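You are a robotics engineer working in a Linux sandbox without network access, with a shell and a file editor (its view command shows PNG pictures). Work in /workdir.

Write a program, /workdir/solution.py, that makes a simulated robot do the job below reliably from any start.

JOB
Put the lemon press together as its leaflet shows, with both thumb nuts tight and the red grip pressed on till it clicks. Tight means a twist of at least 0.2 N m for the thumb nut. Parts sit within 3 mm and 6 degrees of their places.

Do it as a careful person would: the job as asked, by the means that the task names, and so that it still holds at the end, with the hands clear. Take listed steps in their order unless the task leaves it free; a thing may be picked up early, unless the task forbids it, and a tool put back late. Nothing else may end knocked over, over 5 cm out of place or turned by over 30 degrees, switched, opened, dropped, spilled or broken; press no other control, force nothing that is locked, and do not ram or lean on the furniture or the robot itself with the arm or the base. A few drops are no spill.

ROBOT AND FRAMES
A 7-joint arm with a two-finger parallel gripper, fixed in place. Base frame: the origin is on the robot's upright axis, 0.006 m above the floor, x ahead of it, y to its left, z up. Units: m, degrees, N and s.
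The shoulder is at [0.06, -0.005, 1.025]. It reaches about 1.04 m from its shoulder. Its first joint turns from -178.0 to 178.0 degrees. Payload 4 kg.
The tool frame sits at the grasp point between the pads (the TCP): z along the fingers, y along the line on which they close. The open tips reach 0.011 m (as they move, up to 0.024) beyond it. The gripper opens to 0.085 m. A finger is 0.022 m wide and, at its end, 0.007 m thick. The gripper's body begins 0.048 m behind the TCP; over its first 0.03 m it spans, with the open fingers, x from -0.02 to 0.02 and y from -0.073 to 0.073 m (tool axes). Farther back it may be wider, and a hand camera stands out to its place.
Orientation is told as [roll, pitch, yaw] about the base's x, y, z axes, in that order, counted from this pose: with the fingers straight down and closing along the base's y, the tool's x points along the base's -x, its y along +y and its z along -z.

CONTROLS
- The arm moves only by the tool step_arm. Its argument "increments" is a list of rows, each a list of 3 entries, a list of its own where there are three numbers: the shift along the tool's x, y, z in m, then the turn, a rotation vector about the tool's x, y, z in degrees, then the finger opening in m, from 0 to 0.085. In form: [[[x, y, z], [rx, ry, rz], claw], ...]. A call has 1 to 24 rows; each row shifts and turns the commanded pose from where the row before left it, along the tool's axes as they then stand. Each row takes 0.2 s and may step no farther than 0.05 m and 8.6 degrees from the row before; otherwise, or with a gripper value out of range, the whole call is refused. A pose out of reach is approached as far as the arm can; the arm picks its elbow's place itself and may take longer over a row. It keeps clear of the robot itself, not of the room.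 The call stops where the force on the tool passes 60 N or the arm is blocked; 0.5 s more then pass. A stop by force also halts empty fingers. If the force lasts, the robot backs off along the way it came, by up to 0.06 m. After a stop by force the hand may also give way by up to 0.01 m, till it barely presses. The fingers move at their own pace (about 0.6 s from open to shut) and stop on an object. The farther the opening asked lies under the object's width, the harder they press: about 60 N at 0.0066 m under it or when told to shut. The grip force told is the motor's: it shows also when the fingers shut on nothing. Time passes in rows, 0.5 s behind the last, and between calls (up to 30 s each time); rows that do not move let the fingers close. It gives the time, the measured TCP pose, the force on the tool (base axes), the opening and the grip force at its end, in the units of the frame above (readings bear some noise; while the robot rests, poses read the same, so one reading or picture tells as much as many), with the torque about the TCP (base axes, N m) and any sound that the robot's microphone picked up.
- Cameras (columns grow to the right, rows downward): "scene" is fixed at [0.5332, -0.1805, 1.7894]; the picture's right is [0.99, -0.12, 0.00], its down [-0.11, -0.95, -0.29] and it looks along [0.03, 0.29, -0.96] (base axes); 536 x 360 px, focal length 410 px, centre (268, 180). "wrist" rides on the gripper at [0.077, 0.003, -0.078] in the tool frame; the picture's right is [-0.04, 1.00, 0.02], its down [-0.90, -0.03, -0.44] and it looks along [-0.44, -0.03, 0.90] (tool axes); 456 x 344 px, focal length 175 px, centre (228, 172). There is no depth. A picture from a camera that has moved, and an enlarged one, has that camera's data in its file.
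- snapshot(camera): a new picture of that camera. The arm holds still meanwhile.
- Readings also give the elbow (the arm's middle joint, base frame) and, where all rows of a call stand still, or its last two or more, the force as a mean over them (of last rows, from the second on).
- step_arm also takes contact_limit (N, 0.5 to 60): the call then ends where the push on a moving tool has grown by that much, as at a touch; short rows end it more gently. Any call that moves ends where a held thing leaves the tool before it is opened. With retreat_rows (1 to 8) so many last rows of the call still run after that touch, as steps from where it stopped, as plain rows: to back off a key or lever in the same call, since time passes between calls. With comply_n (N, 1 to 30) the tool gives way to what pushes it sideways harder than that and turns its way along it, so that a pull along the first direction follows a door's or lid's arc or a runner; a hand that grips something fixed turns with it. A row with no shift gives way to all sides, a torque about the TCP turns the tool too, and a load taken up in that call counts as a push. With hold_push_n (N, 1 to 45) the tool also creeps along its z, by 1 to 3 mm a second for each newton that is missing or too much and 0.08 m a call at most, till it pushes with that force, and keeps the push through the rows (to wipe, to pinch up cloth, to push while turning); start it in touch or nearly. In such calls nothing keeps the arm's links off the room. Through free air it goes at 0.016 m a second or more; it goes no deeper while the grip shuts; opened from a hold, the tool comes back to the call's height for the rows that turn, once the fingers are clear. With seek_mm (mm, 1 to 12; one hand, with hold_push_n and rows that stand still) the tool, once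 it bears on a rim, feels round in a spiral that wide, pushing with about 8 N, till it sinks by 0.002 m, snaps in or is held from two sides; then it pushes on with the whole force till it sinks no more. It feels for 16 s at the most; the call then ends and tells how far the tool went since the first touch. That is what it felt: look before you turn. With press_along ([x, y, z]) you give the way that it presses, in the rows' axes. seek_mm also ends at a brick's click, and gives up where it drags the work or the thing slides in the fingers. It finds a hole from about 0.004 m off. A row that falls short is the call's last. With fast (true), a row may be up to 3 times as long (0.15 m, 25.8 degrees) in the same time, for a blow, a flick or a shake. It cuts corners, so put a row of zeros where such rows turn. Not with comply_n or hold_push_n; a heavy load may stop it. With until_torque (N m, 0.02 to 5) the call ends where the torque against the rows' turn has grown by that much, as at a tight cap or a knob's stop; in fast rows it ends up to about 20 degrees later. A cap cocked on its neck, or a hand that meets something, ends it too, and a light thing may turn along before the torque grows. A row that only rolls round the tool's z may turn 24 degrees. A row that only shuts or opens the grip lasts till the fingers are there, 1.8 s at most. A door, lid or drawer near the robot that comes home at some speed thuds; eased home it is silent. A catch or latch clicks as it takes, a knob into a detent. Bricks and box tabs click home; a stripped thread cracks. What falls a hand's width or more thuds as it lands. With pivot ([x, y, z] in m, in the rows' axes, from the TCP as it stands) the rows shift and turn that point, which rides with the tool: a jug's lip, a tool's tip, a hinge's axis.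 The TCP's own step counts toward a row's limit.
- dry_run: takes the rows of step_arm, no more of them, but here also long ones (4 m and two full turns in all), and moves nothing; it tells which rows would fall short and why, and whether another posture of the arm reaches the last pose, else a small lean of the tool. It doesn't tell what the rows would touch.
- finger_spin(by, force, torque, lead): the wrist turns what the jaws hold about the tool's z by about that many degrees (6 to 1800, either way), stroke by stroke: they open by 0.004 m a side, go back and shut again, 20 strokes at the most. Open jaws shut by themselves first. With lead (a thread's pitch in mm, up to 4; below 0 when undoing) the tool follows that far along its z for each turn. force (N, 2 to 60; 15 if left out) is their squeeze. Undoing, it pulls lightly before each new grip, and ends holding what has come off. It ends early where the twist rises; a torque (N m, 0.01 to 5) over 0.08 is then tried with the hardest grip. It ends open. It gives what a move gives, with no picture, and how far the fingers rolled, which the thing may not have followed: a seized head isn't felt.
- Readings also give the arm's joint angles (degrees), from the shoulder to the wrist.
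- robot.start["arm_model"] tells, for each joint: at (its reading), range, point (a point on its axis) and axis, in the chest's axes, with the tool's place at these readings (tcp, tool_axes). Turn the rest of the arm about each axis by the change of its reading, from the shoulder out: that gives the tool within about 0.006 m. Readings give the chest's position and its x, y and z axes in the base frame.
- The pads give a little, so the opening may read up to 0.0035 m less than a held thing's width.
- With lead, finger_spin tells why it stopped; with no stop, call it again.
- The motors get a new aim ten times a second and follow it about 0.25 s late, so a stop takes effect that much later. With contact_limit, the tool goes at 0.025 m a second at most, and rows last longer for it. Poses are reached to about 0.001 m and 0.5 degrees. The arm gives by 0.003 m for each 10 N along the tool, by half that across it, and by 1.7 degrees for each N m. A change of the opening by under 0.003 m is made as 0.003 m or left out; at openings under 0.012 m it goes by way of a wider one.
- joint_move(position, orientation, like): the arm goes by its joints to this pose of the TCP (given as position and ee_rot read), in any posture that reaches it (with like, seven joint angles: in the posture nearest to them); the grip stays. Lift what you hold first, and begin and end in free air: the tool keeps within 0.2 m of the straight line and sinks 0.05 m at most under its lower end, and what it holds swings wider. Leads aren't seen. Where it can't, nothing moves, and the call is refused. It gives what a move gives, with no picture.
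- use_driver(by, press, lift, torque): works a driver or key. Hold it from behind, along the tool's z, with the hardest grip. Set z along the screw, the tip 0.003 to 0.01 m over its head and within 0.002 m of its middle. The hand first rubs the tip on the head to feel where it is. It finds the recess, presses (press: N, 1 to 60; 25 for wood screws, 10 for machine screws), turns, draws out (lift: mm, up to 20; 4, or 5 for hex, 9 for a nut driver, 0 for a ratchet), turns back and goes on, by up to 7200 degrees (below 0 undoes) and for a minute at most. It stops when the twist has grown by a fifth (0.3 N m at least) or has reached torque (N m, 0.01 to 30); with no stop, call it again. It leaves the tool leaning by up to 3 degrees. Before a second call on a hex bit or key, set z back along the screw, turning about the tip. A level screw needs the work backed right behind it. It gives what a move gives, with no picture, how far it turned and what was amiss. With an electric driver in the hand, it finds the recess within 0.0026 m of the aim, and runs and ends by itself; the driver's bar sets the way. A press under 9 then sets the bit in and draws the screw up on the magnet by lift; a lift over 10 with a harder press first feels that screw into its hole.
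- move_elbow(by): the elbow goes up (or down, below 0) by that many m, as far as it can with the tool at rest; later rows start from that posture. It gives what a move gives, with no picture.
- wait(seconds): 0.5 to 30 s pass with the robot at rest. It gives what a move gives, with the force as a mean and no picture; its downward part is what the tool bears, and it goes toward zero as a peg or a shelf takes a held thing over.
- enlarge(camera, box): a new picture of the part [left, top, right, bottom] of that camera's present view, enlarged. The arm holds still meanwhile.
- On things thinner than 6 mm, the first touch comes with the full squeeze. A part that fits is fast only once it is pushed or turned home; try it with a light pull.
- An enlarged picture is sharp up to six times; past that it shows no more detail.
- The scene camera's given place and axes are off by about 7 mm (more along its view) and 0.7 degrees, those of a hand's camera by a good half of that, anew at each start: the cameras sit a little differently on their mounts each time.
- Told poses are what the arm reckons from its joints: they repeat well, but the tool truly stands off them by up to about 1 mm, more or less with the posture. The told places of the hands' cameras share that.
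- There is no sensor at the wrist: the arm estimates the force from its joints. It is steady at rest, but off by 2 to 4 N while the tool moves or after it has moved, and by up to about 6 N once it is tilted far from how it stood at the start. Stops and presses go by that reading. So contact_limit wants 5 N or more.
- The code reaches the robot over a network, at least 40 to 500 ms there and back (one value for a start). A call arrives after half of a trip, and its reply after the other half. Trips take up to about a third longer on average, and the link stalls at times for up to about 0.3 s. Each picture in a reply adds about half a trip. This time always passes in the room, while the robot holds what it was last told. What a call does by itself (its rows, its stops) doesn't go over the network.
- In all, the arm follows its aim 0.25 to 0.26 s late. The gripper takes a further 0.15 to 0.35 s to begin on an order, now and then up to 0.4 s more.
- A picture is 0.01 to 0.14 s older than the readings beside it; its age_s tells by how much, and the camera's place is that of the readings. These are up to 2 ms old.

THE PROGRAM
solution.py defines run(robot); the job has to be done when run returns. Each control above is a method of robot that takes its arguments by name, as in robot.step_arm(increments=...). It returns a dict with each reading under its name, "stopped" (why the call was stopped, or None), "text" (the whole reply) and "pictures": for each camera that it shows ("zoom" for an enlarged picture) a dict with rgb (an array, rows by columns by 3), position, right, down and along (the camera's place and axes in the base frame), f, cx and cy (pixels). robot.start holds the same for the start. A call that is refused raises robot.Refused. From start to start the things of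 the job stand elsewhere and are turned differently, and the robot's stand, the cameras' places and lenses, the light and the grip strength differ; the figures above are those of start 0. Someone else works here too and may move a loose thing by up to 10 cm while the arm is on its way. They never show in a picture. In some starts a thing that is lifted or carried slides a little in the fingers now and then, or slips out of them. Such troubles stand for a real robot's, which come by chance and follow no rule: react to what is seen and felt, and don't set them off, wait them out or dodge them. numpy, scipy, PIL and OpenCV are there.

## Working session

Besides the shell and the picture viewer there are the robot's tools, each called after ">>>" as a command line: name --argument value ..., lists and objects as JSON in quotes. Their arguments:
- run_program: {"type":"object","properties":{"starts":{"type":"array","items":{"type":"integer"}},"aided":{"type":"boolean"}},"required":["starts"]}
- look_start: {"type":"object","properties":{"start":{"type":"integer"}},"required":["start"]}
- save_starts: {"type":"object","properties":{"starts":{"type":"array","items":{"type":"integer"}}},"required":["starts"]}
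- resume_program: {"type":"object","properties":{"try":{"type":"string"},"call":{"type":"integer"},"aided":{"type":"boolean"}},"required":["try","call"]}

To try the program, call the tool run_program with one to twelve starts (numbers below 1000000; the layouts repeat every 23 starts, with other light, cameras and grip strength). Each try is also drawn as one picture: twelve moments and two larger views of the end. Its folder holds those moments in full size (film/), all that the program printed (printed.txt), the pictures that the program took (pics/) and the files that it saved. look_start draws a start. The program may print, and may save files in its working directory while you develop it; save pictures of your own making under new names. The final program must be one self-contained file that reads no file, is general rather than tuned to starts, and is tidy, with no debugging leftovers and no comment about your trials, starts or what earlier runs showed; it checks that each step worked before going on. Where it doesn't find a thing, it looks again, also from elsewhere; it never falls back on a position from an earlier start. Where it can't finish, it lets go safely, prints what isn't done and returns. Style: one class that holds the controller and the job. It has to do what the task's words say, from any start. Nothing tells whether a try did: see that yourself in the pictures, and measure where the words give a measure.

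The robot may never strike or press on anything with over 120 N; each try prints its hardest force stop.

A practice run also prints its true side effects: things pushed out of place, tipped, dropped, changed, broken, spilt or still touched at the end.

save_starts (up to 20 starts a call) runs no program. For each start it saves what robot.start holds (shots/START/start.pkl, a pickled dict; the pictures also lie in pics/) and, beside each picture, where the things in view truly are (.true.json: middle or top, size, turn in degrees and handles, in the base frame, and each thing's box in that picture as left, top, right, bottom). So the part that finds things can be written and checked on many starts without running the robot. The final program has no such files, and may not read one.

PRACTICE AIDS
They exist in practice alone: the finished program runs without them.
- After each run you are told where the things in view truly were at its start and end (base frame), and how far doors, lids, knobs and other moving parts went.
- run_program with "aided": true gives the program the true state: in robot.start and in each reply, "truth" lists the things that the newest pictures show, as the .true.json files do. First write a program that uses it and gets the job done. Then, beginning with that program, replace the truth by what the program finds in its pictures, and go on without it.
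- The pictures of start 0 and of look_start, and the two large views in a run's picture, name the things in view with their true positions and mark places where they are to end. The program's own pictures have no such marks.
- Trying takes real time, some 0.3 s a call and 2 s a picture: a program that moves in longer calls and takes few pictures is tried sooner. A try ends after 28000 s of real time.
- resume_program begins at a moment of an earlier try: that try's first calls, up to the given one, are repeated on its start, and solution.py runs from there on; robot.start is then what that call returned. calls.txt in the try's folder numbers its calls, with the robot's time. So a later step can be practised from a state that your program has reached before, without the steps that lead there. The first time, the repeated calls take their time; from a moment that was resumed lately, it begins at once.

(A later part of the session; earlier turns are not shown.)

```bash
cd /workdir && cat src/60_work.py
```

```text
    # ------------------------------------------------------------ planning

    def seat_of(self, step):
        offset = np.array([step.x, 0, step.foot]) * self.base.scale
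        return self.base.pose @ frame(offset)

    def free_spot(self):
        """A level place in easy reach, as far as may be from all things."""
        places, edges = self.spots[:, :2], self.spots[:, 2]
        room = cKDTree(self.obstacles()[:, :2]).query(places)[0]
        reach = np.linalg.norm(places - SHOULDER[:2], axis=1)
        cost = (20 * np.maximum(edges - 0.3, 0) + 20 * np.exp(-room / 0.04)
                + 100 * np.maximum(abs(reach - 0.5) - 0.14, 0))
        return frame(np.r_[places[cost.argmin()], self.table])

    def lift_over(self, seat):
        """How far above a seat a part is when it is clear of the press."""
        skin = np.vstack([skin_of(thing) for thing in self.press()]) - seat[:3, 3]
        near = (apart(seat, self.base.pose) < 0.03) | (np.hypot(*skin.T[:2]) < 0.03)
        return skin[near, 2].max(initial=self.table + PEG - seat[2, 3]) + 0.01

    def placing(self, part, grasp, seat, points, tilts=None):
        """The cheapest way to bring a part so held to a seat: its cost, the
        part's pose in the seat's frame, and the height of its release. Tilts
        are given where the seat is a spot of the table."""
        period, lift = KINDS[part.name].period, self.lift_over(seat)
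        openings = (width_of(part), min(width_of(part) + RELEASE, OPEN))
        best = (np.inf, None, 0)
        for tilt in tilts or [0]:
            axes = spin(grasp[:3, 1] * np.radians(tilt))
            tilted = resting(altered(part, pose=frame(axes=axes)), 0).pose
            for yaw in range(0, 360, 180 if period == 180 else 15):
                twist = frame(axes=turn("z", yaw)) @ (tilted if tilt else frame())
                pose = seat @ twist @ grasp
                if not (in_reach(pose) and in_reach(shifted(pose, UP * lift))):
                    continue
                for drop in (0, 10) if tilts else HOLDS[part.name].drops:
                    cost = 1.5 * np.sqrt(drop) + 0.2 * abs(tilt) + tilt ** 2 / 200
                    if cost < best[0]:
                        cost += self.unease(shifted(pose, UP * drop * MM),
                                            openings, points)
                        if cost < best[0]:
                            best = (cost, twist, drop * MM)
        return best

    def ways_to_take(self, part, pitches, points):
        """All grasps that the part's place allows."""
        width, skin = width_of(part), skin_of(part)
        floor = min(skin[:, 2].min(), self.table + BOARD + 2 * MM) + 1.5 * MM
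        poses = [part.pose]
        if part.name in REVERSIBLE and lean(part.pose) > 60:
            poses.append(swung(part, spin(np.pi * part.pose[:3, 0])).pose)
        for pose, pitch in itertools.product(poses, pitches):
            # A bar is taken by the facets of its boss.
            headings = (np.arange(5.6, 360, 11.25) if KINDS[part.name].period == 180
                        else np.arange(0, 360, 15) + bearing(pose[2].round(3)))
            for heading in headings:
                tool = pose @ grasp_of(part, heading, pitch)
                sunk = max(floor - lowest(tool, finger_boxes(width)), 0)
                tool = shifted(tool, UP * sunk)
                if (sunk > 9 * MM or not in_reach(tool)
                        or not in_reach(shifted(tool, UP * 0.05))):
                    continue
                for slack, price in ((16 * MM, 2 * len(self.balked)), (8 * MM, 3)):
                    opening = min(width + slack, OPEN)
                    cost = price + self.unease(tool, (width, opening), points)
                    hand = np.vstack([BODY_BOXES, finger_boxes(opening)])
                    if cost == np.inf or clearances(tool, hand, skin).min() < 2.5 * MM:
                        continue
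                    yield SimpleNamespace(
                        part=part, pose=pose, grasp=inv(pose) @ tool,
                        pitch=pitch, opening=opening,
                        cost=(cost + 0.5 * sunk / MM + 20 * abs(tool[2, 1])
                              + 0.005 * angle_between(tool, self.aim)))
                    if cost < 3:
                        break

    def best_way(self, parts, seat, pitches, aside):
        """The grasp that best suits both a part's place and a seat, or None."""
        best, least = None, np.inf
        for part in parts:
            points, tried = self.obstacles(but=part), set()
            ways = self.ways_to_take(part, pitches, points)
            tilts = resting_tilts(part) if aside else None
            for way in sorted(ways, key=lambda way: way.cost):
                fresh = way.pitch not in tried or KINDS[part.name].period == 180
                if fresh and way.cost < least:
                    tried.add(way.pitch)
                    way.cost += self.placing(part, way.grasp, seat, points, tilts)[0]
                    if way.cost < least:
                        best, least = altered(way, aside=aside), way.cost
        return best

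    def choose(self, parts, step):
        """How to take one of the parts: for its seat if that can be done, else
        to stand it up nearer, or else to take away what is in its way."""
        ready = [part for part in parts if part.name == step.name
                 and (lean(part.pose) < 8 or part.name in REVERSIBLE)]
        direct = self.best_way(ready, self.seat_of(step), HOLDS[step.name].pitches,
                               False)
        if direct and (direct.cost < 17 or direct.part.aside or self.balked):
            return direct
        spot, pitches = self.free_spot(), range(-180, 180, 10)
        way = self.best_way(parts, spot, pitches, True)
        if direct and not (way and way.cost + 10 < direct.cost):
            return direct
        near = [other for other in self.loose
                if any(apart(other.pose, part.pose) < 0.11 for part in parts)]
        way = way or self.best_way(near, spot, pitches, True)
        if not way:
            self.lose(parts[0])
            raise RuntimeError("the hand can't get at it")
        return way

    # -------------------------------------------------------------- taking

    def confirm_loose(self, part, found):
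        """Takes over a loose part's new fit, or counts the part as strayed."""
        if found.support < SEEN:
            self.lose(part)
            raise RuntimeError("it is not where it was seen")
        part.pose = found.pose

    def inspect(self, way):
        """Measures a loose part from close by."""
        views = []
        for side in (-1, 1):
            pose = way.pose @ way.grasp @ frame((0, side * 0.04, 0))
            self.travel(self.clear(shifted(pose, UP * 0.08)))
            views.append(self.view(skin_of(way.part)))
        self.confirm_loose(way.part,
                           attitude_of(way.part, views, self.neighbours(way.part)))

    def sight_loose(self, part):
        freedom = leeway(1.5, 0.7, 0, 2 * bool(KINDS[part.name].period))
        self.confirm_loose(part, fit(part, [self.view(skin_of(part))], freedom,
                                     3 * MM, self.neighbours(part)))

    def depth_round(self, part, tool):
        """How far the fingers reach down past the top of a part."""
        return skin_of(part)[:, 2].max() - lowest(tool, finger_boxes(self.claw))

    def take(self, way):
        part = way.part
        part.pose, self.claw = way.pose, way.opening
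        rise = self.depth_round(part, part.pose @ way.grasp) + 0.012
        self.travel(shifted(part.pose @ way.grasp, UP * rise))
        self.sight_loose(part)
        pose = part.pose @ way.grasp
        self.settle(shifted(pose, UP * rise), 0.8 * MM)
        short = self.descend(self.tool[2, 3] - pose[2, 3], 4 * MM, 7)
        down = short < 4.5 * MM
        if down:
            if short > 1.5 * MM:    # a finger stands on a board
                self.move(shifted(self.aim, UP * 1.5 * MM))
            self.sight_loose(part)
            self.set_claw(width_of(part) - HOLDS[part.name].squeeze)
        if not (down and self.gripping
                and abs(self.opening + MM - width_of(part)) < 3.5 * MM):
            self.set_claw(way.opening)
            self.balked.append(pose)
            raise RuntimeError("the fingers did not get round it")
        self.loose = [other for other in self.loose if other is not part]
        self.held = altered(part, pose=inv(self.tool) @ part.pose,
                            aside=way.aside, tilts=resting_tilts(part))
        self.held.pose[1, 3] -= to_world(self.held, UP * HOLDS[part.name].height)[1]
        self.sounds = ""
        self.lift()
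        self.sight_held()

    def lift(self):
        """Draws the held part up off its pegs, unless it sticks."""
        start, force = self.aim, self.reply["contact_force"][2]
        for height in (0.012, 0.04):
            self.move(shifted(start, UP * height), 0.01)
            if force - self.reply["contact_force"][2] > 10:
                self.move(start, 3 * MM)
                self.strayed = self.release()
                raise RuntimeError("it is stuck")

    def fetch(self, step):
        self.search(step.name)
        parts = [part for part in self.loose if part.name == step.name]
        require(parts, "it is nowhere to be seen")
        way = self.choose(parts, step)
        self.claw = way.opening
        self.inspect(way)
        self.take(self.choose([way.part], step))

    def sight_held(self):
        """Measures how the part sits in the fingers, where it may have slid."""
        part, = self.in_hand()
        period, skin = KINDS[part.name].period, skin_of(part)
        views = [altered(self.view(np.vstack([skin, skin - UP * 6 * MM])), load=[])]
        pinch = to_world(part, UP * HOLDS[part.name].height)
        freedom = leeway(1, 0.5, 0.6, 3 * bool(period),
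                         pivot=pinch - part.pose[:3, 3])
        found = fit(part, views, freedom, 3 * MM)
        axis = UP if period else self.tool[:3, 1]
        angles = (0, -20, 20) if period == 60 else (0, -7, 7)
        guesses = [altered(guess, pose=shifted(guess.pose, -UP * slide * MM))
                   for guess in [swung(part, spin(axis * np.radians(angle)), pinch)
                                 for angle in angles]
                   for slide in (-3, 0, 4, 8, 12)]
        slid = best_fit(guesses, views, 3 * freedom)
        if slid.support > found.support + 0.1:
            found = slid
        if found.support < SEEN:
            self.held.aside = True
            raise RuntimeError("it sits askew in the fingers")
        self.held.pose = inv(self.tool) @ found.pose

    # ------------------------------------------------------------- placing

    def tool_for(self, pose, above=0.0):
        """The tool's pose that brings the held part to, or above, this pose."""
        return shifted(pose, UP * above) @ inv(self.held.pose)

    def foot(self):
        return self.in_hand()[0].pose[2, 3]

    def release(self):
        """Opens the fingers and draws them off the part."""
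        part, = self.in_hand()
        self.held = None
        self.set_claw(width_of(part) + RELEASE)
        self.draw_off(part)
        return part

    def draw_off(self, part):
        rise = self.depth_round(part, self.tool) + 0.012
        self.move(shifted(self.aim, UP * rise), 0.008)

    def set_aside(self):
        """Sets the held part down on a free spot of the table."""
        spot = self.free_spot()
        near = np.linalg.norm(self.spots[:, :2] - spot[:2, 3], axis=1) < 0.025
        self.spots[near, 2] += 0.5
        cost, twist, _ = self.placing(self.held, inv(self.held.pose), spot,
                                      self.obstacles(), self.held.tilts)
        require(cost < np.inf, "there is no room to set it down")
        self.travel(self.tool_for(spot @ twist, 2 * PEG))
        require(self.descend(PEG, 5 * MM, 9) < 3 * MM, "the spot is not free")
        room = lowest(self.tool, BODY_BOXES) - self.table - 3 * MM
        self.descend(min(PEG + 6 * MM, room), 2 * MM, 6)
        require(skin_of(*self.in_hand())[:, 2].min() > self.table - 4 * MM,
                "nothing bears it")
        part = self.release()
        if lean(part.pose) < 8:
            self.loose.append(part)
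        else:
            self.strayed = part

    def vantage(self, hover, side, marks):
        """A pose to one side of hover from which the marks show well."""
        def merit(pose):
            seen = in_sight(self.view_from(pose), marks)
            return seen.mean() - 2 * np.linalg.norm((pose - hover)[:3, 3])

        ahead = turn("z", posture(hover)[1])
        return max((self.clear(shifted(hover, ahead @ [-back, side * 0.045, 0]))
                    for back in (0, 0.03, 0.06, 0.09, 0.12, 0.16)), key=merit)

    def guides_of(self, step):
        """What guides a step's part, each with the points to be looked at."""
        guides = [thing for thing in self.press() if thing.name in step.guides] or [
            altered(self.base, solid=ROD_TIP,
                    pose=self.base.pose @ frame((x * self.base.scale, 0, 0)))
            for x in ([step.x] if step.x else [-ROD_X * MM, ROD_X * MM])]
        for guide in guides:
            skin = guide.solid.skin[:, :3]
            skin = skin[np.hypot(*skin.T[:2]) < 0.04]
            yield guide, to_world(guide, skin[skin[:, 2] > skin[:, 2].max() - 0.025])

    def sight_seat(self, step, hover):
        """Measures the press from two sides; gives the seat's pose."""
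        whole, close = [], []
        marks = [points for _, points in self.guides_of(step)]
        for side in (-1, 1):
            self.travel(self.vantage(hover, side, np.vstack(marks)))
            whole.append(self.view(skin_of(self.base)))
            close += [self.view(points) for points in marks]
        base = fit(self.base, whole + close, leeway(2, 0.5, 0, 2), 4 * MM,
                   self.seated)
        self.confirm_press(base)
        self.shift_press(base.pose)
        places = []
        for guide, _ in self.guides_of(step):
            others = [thing for thing in self.seated if thing is not guide]
            found = fit(guide, close, leeway(1.5, 0.7), 3 * MM, others)
            places.append((found if found.support > 0.8 * SEEN else guide).pose[:3, 3])
        seat = self.seat_of(step)
        seat[:2, 3] = np.mean(places, 0)[:2]
        if KINDS[step.name].period == 180:
            seat[:3, :3] = turn("z", bearing(places[1] - places[0]))
        return seat

    def insert(self, step, seat, drop):
        """Lowers the held part into its seat, feeling round where it is stopped."""
        entry, caught, home = to_world(
            self.base, np.outer([step.entry, step.caught, step.foot], UP))[:, 2]
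        end = home + (drop or -1.5 * MM)
        require(self.descend(self.foot() - entry - 6 * MM, 5 * MM, 9) < 3 * MM,
                "something is in the way to its seat")
        for miss, offset in enumerate(FEELING):
            if miss:
                self.move(shifted(self.aim, UP * 5 * MM), 3 * MM)
            if self.foot() > entry:
                self.sight_held()
            above = self.tool_for(shifted(seat, offset), self.foot() - home)
            self.settle(above, 0.45 * MM if self.foot() > entry else 3 * MM)
            first = max(min(self.foot(), entry) - 0.012, end)
            if self.descend(self.foot() - first, 1.5 * MM, 7) < 1.5 * MM:
                self.descend(self.foot() - end - 0.012, 5 * MM, 12)
                self.descend(self.foot() - end, 1.5 * MM, 8)
            if self.foot() < caught:
                return
        raise RuntimeError("it does not go into its seat")

    def put(self, step):
        seat = self.seat_of(step)
        lift = self.lift_over(seat)
        cost, twist, drop = self.placing(self.held, inv(self.held.pose), seat,
                                         self.obstacles())
        if cost == np.inf:
            self.held.aside = True
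            raise RuntimeError("so held, it can't be brought to its seat")
        seat = self.sight_seat(step, self.tool_for(seat @ twist, lift)) @ twist
        self.sight_held()
        self.travel(self.tool_for(seat, lift))
        self.confirm_press(fit(self.base, [self.view(skin_of(self.base))],
                               leeway(1.5, 0.5, 0, 1), 3 * MM, self.seated))
        self.insert(step, seat, drop)
        if step.name == "thumb nut":
            self.twists = []
            self.turn_nut(180, 7.6, NUT_TIGHT)      # onto the first thread
        self.strayed = self.release()

    def check_seat(self, step):
        """Counts the part that was let go over its seat as seated, if it is."""
        part, seat = self.strayed, self.seat_of(step)
        yaw = bearing(part.pose[:, 0]) - bearing(seat[:, 0])
        yaw *= KINDS[part.name].period != 180
        home = altered(part, pose=seat @ frame(axes=turn("z", yaw)))
        hover, views = self.clear(self.aim), []
        for side in (-1, 1):
            self.travel(self.vantage(hover, side, skin_of(home)))
            views.append(self.view(skin_of(home)))
        found = measure(home, views, self.press())
        elsewhere = measure(part, views, self.press())
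        if elsewhere.support > found.support + 0.05:
            found = elsewhere
        if found.support < SEEN:
            self.search(part.name)
            self.strayed = part if self.missing(part.name) else None
            raise RuntimeError("it does not show in its seat")
        self.strayed = None
        off = middle_of(found) - middle_of(home)
        spare = step.caught - step.foot if step.name in FASTENED else 0
        if np.hypot(*off[:2]) > 5 * MM or off[2] > spare + 3 * MM or lean(found.pose) > 6:
            self.loose.append(found)
            raise RuntimeError("it does not sit right")
        self.seated.append(found)

    # ----------------------------------------------------------- fastening

    def turn_nut(self, by, pace, twist):
        """Turns the gripped nut on, as far as the wrist allows; tells whether
        it resists by that twist more than it did while it ran free."""
        self.roll(np.clip(self.wrist + WRIST_SWING, 1, by), pace, THREAD_LEAD,
                  until_torque=twist + 0.08)
        self.twists.append(self.reply["torque"][2])
        return ("torque" in self.stopped
                or self.twists[-1] > np.median(self.twists[:20]) + twist)

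    def over_nut(self, nut):
        return frame(nut.pose[:3, 3]) @ grasp_of(nut, posture(self.aim)[1], 0)

    def sight_nut(self, nut):
        """Measures the press, which a nut may have turned, and then the nut."""
        pivot = nut.pose[:3, 3]
        base = best_fit(
            [swung(self.base, turn("z", -angle), pivot) for angle in range(0, 17, 4)],
            [self.view(skin_of(self.base))],
            leeway(0.7, 0, 0, 2, pivot=pivot - self.base.pose[:3, 3]),
            others=self.seated)
        if base.support < SEEN:
            self.set_claw(width_of(nut) + NUT_SLACK)
            self.draw_off(nut)
            self.find_press()
        self.shift_press(base.pose)
        views = [self.view(skin_of(nut))]
        found = best_fit(yawed(nut), views, leeway(1, 2, 0, 8), 5 * MM)
        if found.support > SEEN:
            nut.pose = found.pose
        elif not self.gripping:
            self.strayed = self.seated.pop()
            raise RuntimeError("it does not show on its rod")

    def regrip(self, nut):
        """Takes a nut by two of its flats, with the wrist rolled back."""
        self.set_claw(width_of(nut) + NUT_SLACK)
        room = WRIST_SWING - self.wrist
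        askew = (posture(self.aim)[1] + room - bearing(nut.pose[:, 0])) % 60
        self.roll(askew - room)
        self.sight_nut(nut)
        self.settle(self.over_nut(nut), 0.7 * MM)
        self.set_claw(width_of(nut) - HOLDS[nut.name].squeeze)

    def tighten(self, nut):
        """Bears down on a nut, so that the base stands firmer, and turns it by
        degrees. It is tight if it twice resists enough or takes the press along."""
        if self.wrist + WRIST_SWING < 70:
            self.regrip(nut)
        self.move(shifted(self.aim, -UP * 8 * MM), 2 * MM)
        stand, signs = self.base.pose, 0
        for _ in range(12):
            signs += self.turn_nut(5, 2, NUT_TIGHT)
            self.sight_nut(nut)
            signs += 2 * (angle_between(stand, self.base.pose) > 2.5)
            if signs >= 2:
                break
        self.move(at_height(self.aim, self.tool[2, 3]), 2 * MM)
        self.set_claw(width_of(nut) + NUT_SLACK)
        return signs >= 2

    def screw_down(self, nut, seat):
        """Runs a started nut down its rod, the last turn in small portions, and
        tightens it."""
        self.claw = width_of(nut) + NUT_SLACK
        self.travel(shifted(self.over_nut(nut), UP * 0.025))
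        require(self.descend(0.025, 4 * MM, 7) < 3 * MM,
                "the fingers did not get round it")
        for _ in range(MOST_PORTIONS):
            if not self.gripping or self.wrist + WRIST_SWING < PORTION:
                self.regrip(nut)
            stand, gap = self.base.pose, nut.pose[2, 3] - seat[2, 3]
            by = np.clip(360 * (gap - 1.3 * MM) / THREAD_LEAD, PORTION, 180)
            resists = self.turn_nut(by, 7.6, NUT_SEATED)
            self.sight_nut(nut)
            if (resists and gap < 3 * MM or angle_between(stand, self.base.pose) > 2
                    ) and self.tighten(nut):
                break
        else:
            self.set_claw(width_of(nut) + NUT_SLACK)
            raise TimeoutError("a thumb nut does not come tight")
        self.draw_off(nut)
        if gap > 3 * MM:
            raise TimeoutError("a thumb nut jams on its rod")

    def press_home(self, grip):
        """Pushes on the seated grip with the shut fingers until it clicks."""
        top = to_world(grip, UP * KINDS[grip.name].height)
        above = frame(top + UP * (tip_reach(0) + 0.012),
                      hand_axes(posture(self.aim)[1]))
        for force in (25, 45, 45):
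            if "snap" in self.sounds or "click" in self.sounds:
                return
            self.travel(above)
            self.set_claw(0)
            self.settle(above, 0.8 * MM)
            self.descend(0.018, 1.5 * MM, 6)
            self.follow([self.aim] * 12, hold_push_n=force)
            self.move(shifted(above, UP * 0.04), 0.008)
            self.aim = self.tool
        if not ("snap" in self.sounds or "click" in self.sounds):
            raise TimeoutError("the grip does not click")

    # ------------------------------------------------------- the whole job

    def advance(self, step):
        """Does the next thing that a step needs; tells whether it is done."""
        if len(self.seated) > STEPS.index(step):
            if step.name == "thumb nut":
                self.screw_down(self.seated[-1], self.seat_of(step))
            if step.name == "palm grip":
                self.press_home(self.seated[-1])
            return True
        if self.held and self.held.aside:
            self.set_aside()
        elif self.held:
            self.put(step)
        elif (self.strayed and self.strayed.name == step.name
              and apart(self.strayed.pose, self.seat_of(step)) < 0.02):
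            self.check_seat(step)
        else:
            self.fetch(step)
        return False

    def carry_out(self, step):
        self.balked = []
        for _ in range(MOST_ACTIONS):
            try:
                if self.advance(step):
                    return
            except (RuntimeError, self.robot.Refused) as setback:
                print(f"{step.name}: {setback}")
                if not self.held:
                    self.rise()
        raise TimeoutError(f"the {step.name} could not be fitted")

    def let_down(self):
        """Lowers the held part onto whatever is under it, and lets it go."""
        self.descend(self.foot() - self.table + 0.01, 4 * MM, 7)
        self.strayed = self.release()

    def retreat(self):
        self.rise()
        self.claw = OPEN
        self.travel(self.clear(polar_pose(
            bearing(wrist_of(self.aim)), 0.4, WORK_HEIGHTS[1] + 0.1, 0, 0)))

    def withdraw(self):
        """Sets down what the hand still holds and takes it clear of the press."""
        for action in (self.set_aside, self.let_down, self.retreat):
            if bool(self.held) != (action == self.retreat):
                with contextlib.suppress(RuntimeError, TimeoutError,
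                                         self.robot.Refused):
                    action()

    def work(self):
        steps = list(STEPS)
        try:
            self.survey()
            while steps:
                self.carry_out(steps[0])
                steps.pop(0)
            print("The lemon press is assembled.")
        except (RuntimeError, TimeoutError, self.robot.Refused) as reason:
            print(f"Stopped, as {reason}. Not done:",
                  ", ".join(step.name for step in steps))
        self.withdraw()
```

```bash
cd /workdir && cat src/55_find.py src/24_search.py
```

```text
    # ----------------------------------------------------------- searching

    def spot_base(self):
        """The base's bearing, roughly, from wide views of the robot's front."""
        views = []
        for i, azimuth in enumerate(range(30, -31, -15)):
            radius, pitch = (0.58, 36) if i % 2 else (0.5, 18)
            self.travel(polar_pose(azimuth, radius, WORK_HEIGHTS[1] + 0.07, 0, pitch))
            views.append(self.view())
        space = edge_space(views, SHOULDER + [0.45, 0, 0], 0.7, 4 * MM)
        guesses = proposals(space, "base", USUAL_SCALE, TABLE_HEIGHTS[::2])
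        best = max(itertools.islice(guesses, 8),
                   key=lambda guess: guess.score - 0.3 * off_colour(guess, views))
        return bearing(best.pose[:3, 3] - SHOULDER)

    def sweep(self, azimuth):
        """Wide and enlarged pictures of the table to both sides of a bearing."""
        wide, tiles = [], []
        for heading, stops in ((-90, range(-38, 63, 20)), (90, range(52, -49, -20))):
            for i, stop in enumerate(stops):
                self.travel(self.clear(polar_pose(
                    azimuth + stop, 0.55, WORK_HEIGHTS[1] + 0.03, heading,
                    6 if i % 2 else 18)))
                wide.append(self.picture())
                under = bearing(self.view_from(self.tool).eye - SHOULDER)
                for radius in (0.41, 0.75):
                    spot = polar_pose(under, radius, TABLE_HEIGHTS.mean(), 0, 0)
                    tiles.append(self.picture(spot[:3, 3], 2))
        return wide, tiles

    def pad_pictures(self):
        return [self.picture(apply(self.tool, [0, side * 0.046, -0.01]), 2.6)
                for side in (-1, 1)]

    def survey(self):
        """Calibrates the camera and finds the base, the leaflet and the parts."""
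        self.unwind()
        pictures, tiles, pads = [], [], self.pad_pictures()
        for azimuth in (self.spot_base(), -25, 25):
            pads += self.pad_pictures()
            wide, more = self.sweep(azimuth)
            pictures, tiles = pictures + wide + more, tiles + more
            mount, features = calibrate(pictures)
            mount = mount_by_pads(pads + self.pad_pictures(), mount)
            views = [make_view(tile, mount) for tile in tiles]
            space = edge_space(views, SHOULDER + [0.45, 0, 0], 0.7, 4 * MM)
            base = find_base(space, USUAL_SCALE, TABLE_HEIGHTS)
            if base.support > SEEN:
                break
        else:
            raise TimeoutError("the base is nowhere to be seen")
        self.set_mount(mount)
        self.base, self.table = base, base.pose[2, 3]
        self.leaflet = leaflet_among(features, self.table)
        self.take_stock(edge_space(views, base.pose[:3, 3], 0.64, 2 * MM))

    def take_stock(self, space):
        for name in filter(self.missing, KINDS):
            self.loose += self.finds(space, name, KINDS[name].tilts, 0.2)
        for name in filter(self.missing, KINDS):
            self.comb(space, name)
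        self.spots = spots_amid(space, [self.base] + self.loose, self.table)

    def missing(self, name):
        things = self.press() + self.loose + self.in_hand()
        return KINDS[name].count - sum(thing.name == name for thing in things)

    def finds(self, space, name, tilts, least):
        """The missing parts of a kind that a space shows at these tilts."""
        floors = self.table + np.array(
            [0, BOARD, RAIL] if KINDS[name].period == 180 else [0, BOARD])
        found = [part for tilt in tilts for part in candidates(
            space, name, self.base.scale, floors, tilt, self.seated + self.loose)]
        for part in found:
            part.merit -= 0.1 * sum(overlap(other, part) for other in [self.base] + [
                miss for miss in self.misses if miss.name == name])
        parts = []
        for part in sorted(found, key=lambda part: -part.merit):
            if part.merit > least and not any(overlap(part, other) for other in
                                              parts + self.seated + self.loose):
                parts.append(part)
        return parts[:self.missing(name)]

    def look_round(self, spot, zoom=1.5):
        """Views from above of the table round a spot."""
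        spot = np.r_[spot[:2], self.table + RAIL]
        azimuth = bearing(spot - SHOULDER)
        side = np.copysign(1, posture(self.aim)[1] - azimuth)
        views = []
        for out, aside in ((-1, -1), (1, -1), (1, 0), (-1, 0), (-1, 1), (1, 1)):
            offset = turn("z", azimuth) @ [0.06 * out, 0.1 * (aside - side), 0.27]
            self.travel(self.clear(frame(spot + offset,
                                         hand_axes(azimuth + 90 * side, 15))))
            views.append(self.view(spot, zoom))
        return views

    def look_closely(self, name, spot):
        """Looks for a missing part at a spot, however it may lie there."""
        zoom = min(0.5 / np.ptp(KINDS[name].solid.skin[:, :3], axis=0).max(), 6)
        space = edge_space(self.look_round(spot, zoom), spot, 0.6 / zoom, 2 * MM)
        parts = self.finds(space, name, KINDS[name].tilts + KINDS[name].fallen, 0.4)
        self.loose += parts or self.finds(space, name, range(0, 181, 18), SEEN)

    def comb(self, space, name):
        """Looks closely at the likeliest places of a space for a missing part."""
        known = [thing for thing in self.seated + self.loose + [self.leaflet] if thing]
        spots = itertools.chain(
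            map(middle_of, self.finds(space, name, KINDS[name].tilts, 0.15)),
            odd_spots(space, name, self.table + RAIL, known))
        fresh = (spot for spot in spots if not any(
            np.hypot(*(spot - other)[:2]) < 0.025 for other in self.empty[name]))
        for spot in itertools.islice(fresh, 4):
            self.look_closely(name, spot)
            if not self.missing(name):
                return
            self.empty[name].append(spot)

    def search(self, name):
        """Looks for a missing part near where it last was, then everywhere."""
        strayed, self.strayed = self.strayed, None
        if strayed:
            spot = strayed.pose[:3, 3]
            self.comb(edge_space(self.look_round(spot), spot, 0.26, 2 * MM),
                      strayed.name)
        if self.missing(name):
            spot = self.base.pose[:3, 3]
            _, tiles = self.sweep(bearing(spot - SHOULDER) + np.random.uniform(-9, 9))
            views = [make_view(tile, self.mount) for tile in tiles]
            self.comb(edge_space(views, spot, 0.7, 2 * MM), name)

    def lose(self, part):
        """Counts a loose part as strayed, and its place as doubtful."""
        self.loose = [other for other in self.loose if other is not part]
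        self.strayed = part
        self.misses.append(part)

    def shift_press(self, pose):
        """Moves the press so that its base comes to this pose."""
        change = pose @ inv(self.base.pose)
        for thing in self.press():
            thing.pose = change @ thing.pose

    def confirm_press(self, base):
        if base.support < 0.7 * SEEN:
            self.find_press()

    def find_press(self):
        """Finds the press anew, which sets the step back."""
        spot = self.base.pose[:3, 3]
        space = edge_space(self.look_round(spot), spot, 0.25, 4 * MM)
        base = find_base(space, self.base.scale, [self.table])
        require(base.support > 0.5 * SEEN, "the press is nowhere to be seen")
        yaw = wrap(bearing(base.pose[:, 0]) - bearing(self.base.pose[:, 0]), 180)
        self.shift_press(frame(np.r_[base.pose[:2, 3], self.table],
                               turn("z", yaw) @ self.base.pose[:3, :3]))
        raise RuntimeError("the press was not in its place")

# ------------------------------------------------------------------ search

WAYS = 8    # directions that edges are sorted into


def worth_of_pixels(view):
    """How much each pixel counts: the more, the more steeply it looks down."""
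    height, width = view.rgb.shape[:2]
    coarse = np.mgrid[4:width:8, 4:height:8].T
    rays = ray_of(view, coarse.reshape(-1, 2))
    counts = in_sight(view, view.eye + 0.4 * rays) * np.maximum(-rays[:, 2], 0) ** 3
    return cv2.resize(counts.reshape(coarse.shape[:2]).astype(np.float32),
                      (width, height))[..., None]


def level_edges(view, slack):
    """Per pixel, how strong an edge lies near it in each level direction, and
    how much that pixel counts, both in percent."""
    xx, xy, yy = view.contrast.transpose(2, 0, 1)
    power = np.hypot(xx - yy, 2 * xy)
    angle = 0.5 * np.arctan2(2 * xy, xx - yy)
    pixels = np.dstack(np.meshgrid(*map(np.arange, power.shape[::-1])))
    normal = np.dstack([np.cos(angle), np.sin(angle)])
    plane = np.dstack([normal, -(normal * (pixels - view.centre)).sum(2) / view.f])
    plane = plane @ view.axes
    off = (np.arctan2(plane[..., 1:2], plane[..., :1])
           - np.arange(WAYS) * np.pi / WAYS).astype(np.float32)
    ridge = power / (cv2.dilate(power, np.ones((5, 5), np.uint8)) + 1e-6)
    strength = power / (power + 25) * np.minimum(1, 1.6 * ridge)
    size = 2 * int(slack * view.f / 0.4 + 0.5) + 1
    edges = cv2.dilate(strength[..., None] * np.cos(off) ** 8,
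                       cv2.getStructuringElement(cv2.MORPH_ELLIPSE, (size, size)))
    edges = cv2.GaussianBlur(edges, (0, 0), 0.3 * size)
    edges -= 0.5 * np.roll(edges, WAYS // 2, 2)
    counts = worth_of_pixels(view)
    return np.round(100 * np.dstack([edges * counts, counts])).astype(np.int8)


def from_above(space, images, height):
    """The weighted mean of one image for each view of a space, as cast on a
    level plane. Their last channels are the weights, in percent."""
    total = np.zeros((space.size, space.size, images[0].shape[2]), np.int16)
    for view, image in zip(space.views, images):
        lens = np.c_[view.f * np.eye(3, 2), np.r_[view.centre, 1]]
        plane = np.c_[space.cell * np.eye(3, 2), np.r_[space.corner, height] - view.eye]
        total += cv2.warpPerspective(
            image, lens @ view.axes @ plane, total.shape[:2],
            flags=cv2.INTER_NEAREST | cv2.WARP_INVERSE_MAP)
    share = total[..., :-1] * (np.float32(100) / (total[..., -1:] + 40))
    return share.transpose(2, 0, 1).astype(np.int8, order="C")


def edge_space(views, centre, half, cell):
    """A square of the table, seen from above in level slices.

    An edge that truly lies at a slice's height shows there in all the views.
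    """
    square = SimpleNamespace(views=views, corner=centre[:2] - half,
                             size=int(2 * half / cell), cell=cell)
    edges = [level_edges(view, 0.6 * cell) for view in views]
    return altered(square, layer=functools.lru_cache(None)(
        lambda index: from_above(square, edges, 2 * cell * index)))


def match_everywhere(space, thing):
    """How well the thing's top view fits at each place of the space."""
    points, along, weight = lines_of(thing, 3 * UP)
    weight = weight * (along[:, :2] ** 2).sum(1) ** 2
    chosen = np.searchsorted(np.cumsum(weight) / weight.sum(),
                             (np.arange(64) + 0.5) / 64)
    ways = np.round(np.arctan2(along[:, 0], -along[:, 1]) / np.pi * WAYS) % WAYS
    cells = np.c_[np.round(points / space.cell / [1, 1, 2]), ways].astype(int)
    pad, size = abs(cells[:, :2]).max(), space.size
    total = np.zeros((size + 2 * pad,) * 2, np.int16)
    for x, y, level, way in cells[chosen]:
        total[pad - y:, pad - x:][:size, :size] += space.layer(level)[way]
    return total[pad:-pad, pad:-pad] / np.float32(6400)


def resting(thing, floor):
    sunk = floor - skin_of(thing)[:, 2].min()
    return altered(thing, pose=shifted(thing.pose, UP * sunk))


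def proposals(space, name, scale, floors, tilt=0, yaws=range(0, 180, 3)):
    """The likeliest places and attitudes of a kind of thing, the best first."""
    model = make_thing(name, frame(), scale)
    attitudes = [resting(swung(model, turn("z", yaw) @ turn("y", tilt)), floor)
                 for floor in floors for yaw in yaws]
    best = np.zeros((space.size,) * 2, np.float32)
    which = np.zeros(best.shape, int)
    for index, thing in enumerate(attitudes):
        score = match_everywhere(space, thing)
        which[score > best] = index
        best = np.maximum(best, score)
    for _ in range(60):
        _, score, _, spot = cv2.minMaxLoc(best)
        thing = attitudes[which[spot[::-1]]]
        place = np.r_[space.corner + np.array(spot) * space.cell, 0]
        yield altered(thing, pose=shifted(thing.pose, place), score=score)
        cv2.circle(best, spot, int(0.012 / space.cell), 0, -1)


def colour_error(tones, name):
    """How far the tones of an image lie outside the colour of a kind of part."""
    hue, saturation, value = cv2.split(
        cv2.cvtColor(np.float32(tones), cv2.COLOR_RGB2HSV))
    usual, spread, palest, deepest, lightest = COLOURS[KINDS[name].colour]
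    return (np.maximum(abs(wrap(hue - usual)) - spread, 0) / 100 + np.max(
        [palest - saturation, saturation - deepest, value - lightest], 0, initial=0))


def off_colour(thing, views):
    """How far the thing's colour in the views lies outside that of its kind."""
    points = skin_of(thing)
    normals = thing.solid.skin[:, 3:] @ thing.pose[:3, :3].T
    tones = [np.zeros((1, 3))]
    for view in views:
        seen = (unit(view.eye - points) * normals).sum(1) > 0.4
        seen[seen] = in_sight(view, points[seen], [thing])
        if seen.any():
            pixels = project(view, points[seen])[0]
            tones.append(sample(view.rgb, pixels[None])[0] / view.white)
    return colour_error([[np.median(np.vstack(tones), axis=0)]], thing.name).item()


def odd_spots(space, name, height, known):
    """Places where something unknown that has a kind's colour stands out from
    the ground, the plainest first."""
    images = []
    for view in space.views:
        ground = cv2.medianBlur(view.rgb, 2 * int(0.12 * view.f) + 1) + 0.0
        odd = (view.rgb - ground) / (ground + 30)
        odd = {"steel": odd, "black": -odd}.get(KINDS[name].colour, abs(odd))
        odd = odd.max(2).clip(0, 1) - 4 * colour_error(view.rgb / view.white, name)
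        counts = 100 * worth_of_pixels(view)[..., 0]
        for thing in known:
            outline = project(view, skin_of(thing))[0].clip(-3000, 3000)
            cv2.fillConvexPoly(counts, cv2.convexHull(np.int32(outline)), 0)
        counts = cv2.erode(counts, None, iterations=3)
        images.append(np.dstack([odd.clip(0) * counts, counts]).astype(np.int8))
    odd = cv2.GaussianBlur(np.float32(from_above(space, images, height)[0]),
                           (0, 0), 0.01 / space.cell)
    cells = np.mgrid[:space.size, :space.size].T
    places = space.corner + cells * space.cell
    odd *= abs(np.linalg.norm(places - SHOULDER[:2], axis=2) - 0.65) < 0.35
    odd *= np.exp(-4 * np.square(cells / space.size - 0.5).sum(2))
    while odd.max() > 2:
        spot = cv2.minMaxLoc(odd)[3]
        yield np.r_[places[spot[::-1]], height]
        cv2.circle(odd, spot, int(0.05 / space.cell), 0, -1)


def overlap(a, b):
    """Whether two finds take up the same room."""
    def mostly_within(inner, outer):
        skin = skin_of(outer).astype(np.float32)
        hull = cv2.convexHull(skin[:, :2].copy())
        inside = [cv2.pointPolygonTest(hull, (x, y), False) > 0
                  and skin[:, 2].min() - 0.01 < z < skin[:, 2].max() + 0.01
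                  for x, y, z in skin_of(inner)[::5]]
        return np.mean(inside) > 0.35

    return (np.linalg.norm(middle_of(a) - middle_of(b)) < 0.2
            and (mostly_within(a, b) or mostly_within(b, a)))


def best_fit(guesses, views, freedom, reach=4 * MM, others=()):
    return max((fit(guess, views, freedom, reach, others) for guess in guesses),
               key=lambda found: found.support)


def yawed(thing):
    """Guesses that cover the ways in which a lobed thing may be turned."""
    return [altered(thing, pose=thing.pose @ frame(axes=turn("z", yaw)))
            for yaw in ((0, -20, 20) if KINDS[thing.name].period == 60 else (0,))]


def rocked(thing):
    """Guesses that cover the ways in which a rounded thing may stand."""
    tilts = KINDS[thing.name].tilts[1:]
    upright = swung(thing, spin(swing(thing.pose[:3, 2], UP)))
    return [thing] + [upright] * len(tilts) + [
        swung(upright, turn("z", yaw) @ turn("y", tilt))
        for tilt in tilts for yaw in range(0, 360, 45)]


def overturned(thing):
    """Guesses that have a thing the other way up, with much the same outline."""
    if 180 not in KINDS[thing.name].fallen:
        return []
    return [swung(thing, spin(np.pi * thing.pose[:3, 0]), to_world(thing, UP * height))
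            for height in (KINDS[thing.name].height / 2, HOLDS[thing.name].height)]


def measure(thing, views, others=()):
    """A thing fitted to the views: upright, unless it plainly leans."""
    pivot = middle_of(thing) - thing.pose[:3, 3]
    leaning = best_fit(yawed(thing), views, leeway(3, 4, 10, 10, pivot=pivot),
                       5 * MM, others)
    if lean(leaning.pose) > 20:
        return leaning
    upright = fit(swung(leaning, spin(swing(leaning.pose[:3, 2], UP))), views,
                  leeway(3, 3, 0, 5 * bool(KINDS[thing.name].period)),
                  4 * MM, others)
    plain = (lean(leaning.pose) > KINDS[thing.name].least_lean
             and leaning.support > upright.support + 0.04)
    return leaning if plain else upright


def attitude_of(thing, views, others):
    """A thing measured in that one of its attitudes which the views show."""
    best = max((measure(guess, views, others) for guess in rocked(thing)),
               key=lambda found: found.support)
    fits = [best] + [measure(guess, views, others) for guess in overturned(best)]
    return max(fits, key=lambda found: (found.support > SEEN,
                                        found.odds + 2 * found.pose[2, 2]))


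def find_base(space, scale, floors):
    """The base that fits the views best, with its size."""
    guesses = itertools.islice(proposals(space, "base", scale, floors), 5)
    base = best_fit([altered(guess, rough=0.5 * MM) for guess in guesses],
                    space.views, leeway(4, 6, 0, 4, 0.03), 8 * MM)
    return fit(make_thing("base", base.pose, base.scale), space.views,
               leeway(2, 2, 0, 2, 0.02))


def candidates(space, name, scale, floors, tilt, known):
    """Proposals that are not among the known things, each fitted and judged."""
    sectors = ([range(0, 180, 3)] if KINDS[name].period == 180
               else np.arange(0, 360, 10).reshape(4, -1) if tilt % 180 else [[0]])
    guesses, found = [], []
    for yaws in sectors[:2] if name in REVERSIBLE else sectors:
        fresh = (thing for thing in proposals(space, name, scale, floors, tilt, yaws)
                 if not any(overlap(thing, other) for other in known))
        guesses += itertools.islice(fresh, 4 if len(sectors) > 1 else 6)
    for guess in guesses:
        thing = measure(altered(guess, rough=0.6 * MM), space.views)
        sunk = min(floors) - skin_of(thing)[:, 2].min()
        thing.merit = ((thing.support + 2 * thing.weakest) / 3
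                       * min(1, thing.evidence / 25)
                       - off_colour(thing, space.views)
                       - 20 * max(sunk - 4 * MM, -sunk - PEG, 0))
        found.append(altered(thing, rough=guess.rough))
    return found


def spots_amid(space, things, table):
    """Places of the table amid the things: x, y and how strong the strongest
    edge near each is, be it of a board, a peg or a part."""
    levels = np.round((table + np.linspace(0, PEG, 4)) / space.cell / 2)
    edges = np.max([space.layer(int(level)) for level in levels], (0, 1))
    size = int(0.05 / space.cell)
    edges = cv2.dilate(edges.astype(np.float32) / 100,
                       cv2.getStructuringElement(cv2.MORPH_ELLIPSE, (size, size)))
    cells = [(thing.pose[:2, 3] - space.corner) / space.cell for thing in things]
    amid = cv2.fillConvexPoly(np.zeros(edges.shape, np.uint8),
                              cv2.convexHull(np.int32(cells)), 1)
    rows, columns = 5 * np.array(np.nonzero(amid[::5, ::5]))
    return np.c_[space.corner + np.c_[columns, rows] * space.cell,
                 edges[rows, columns]]
```

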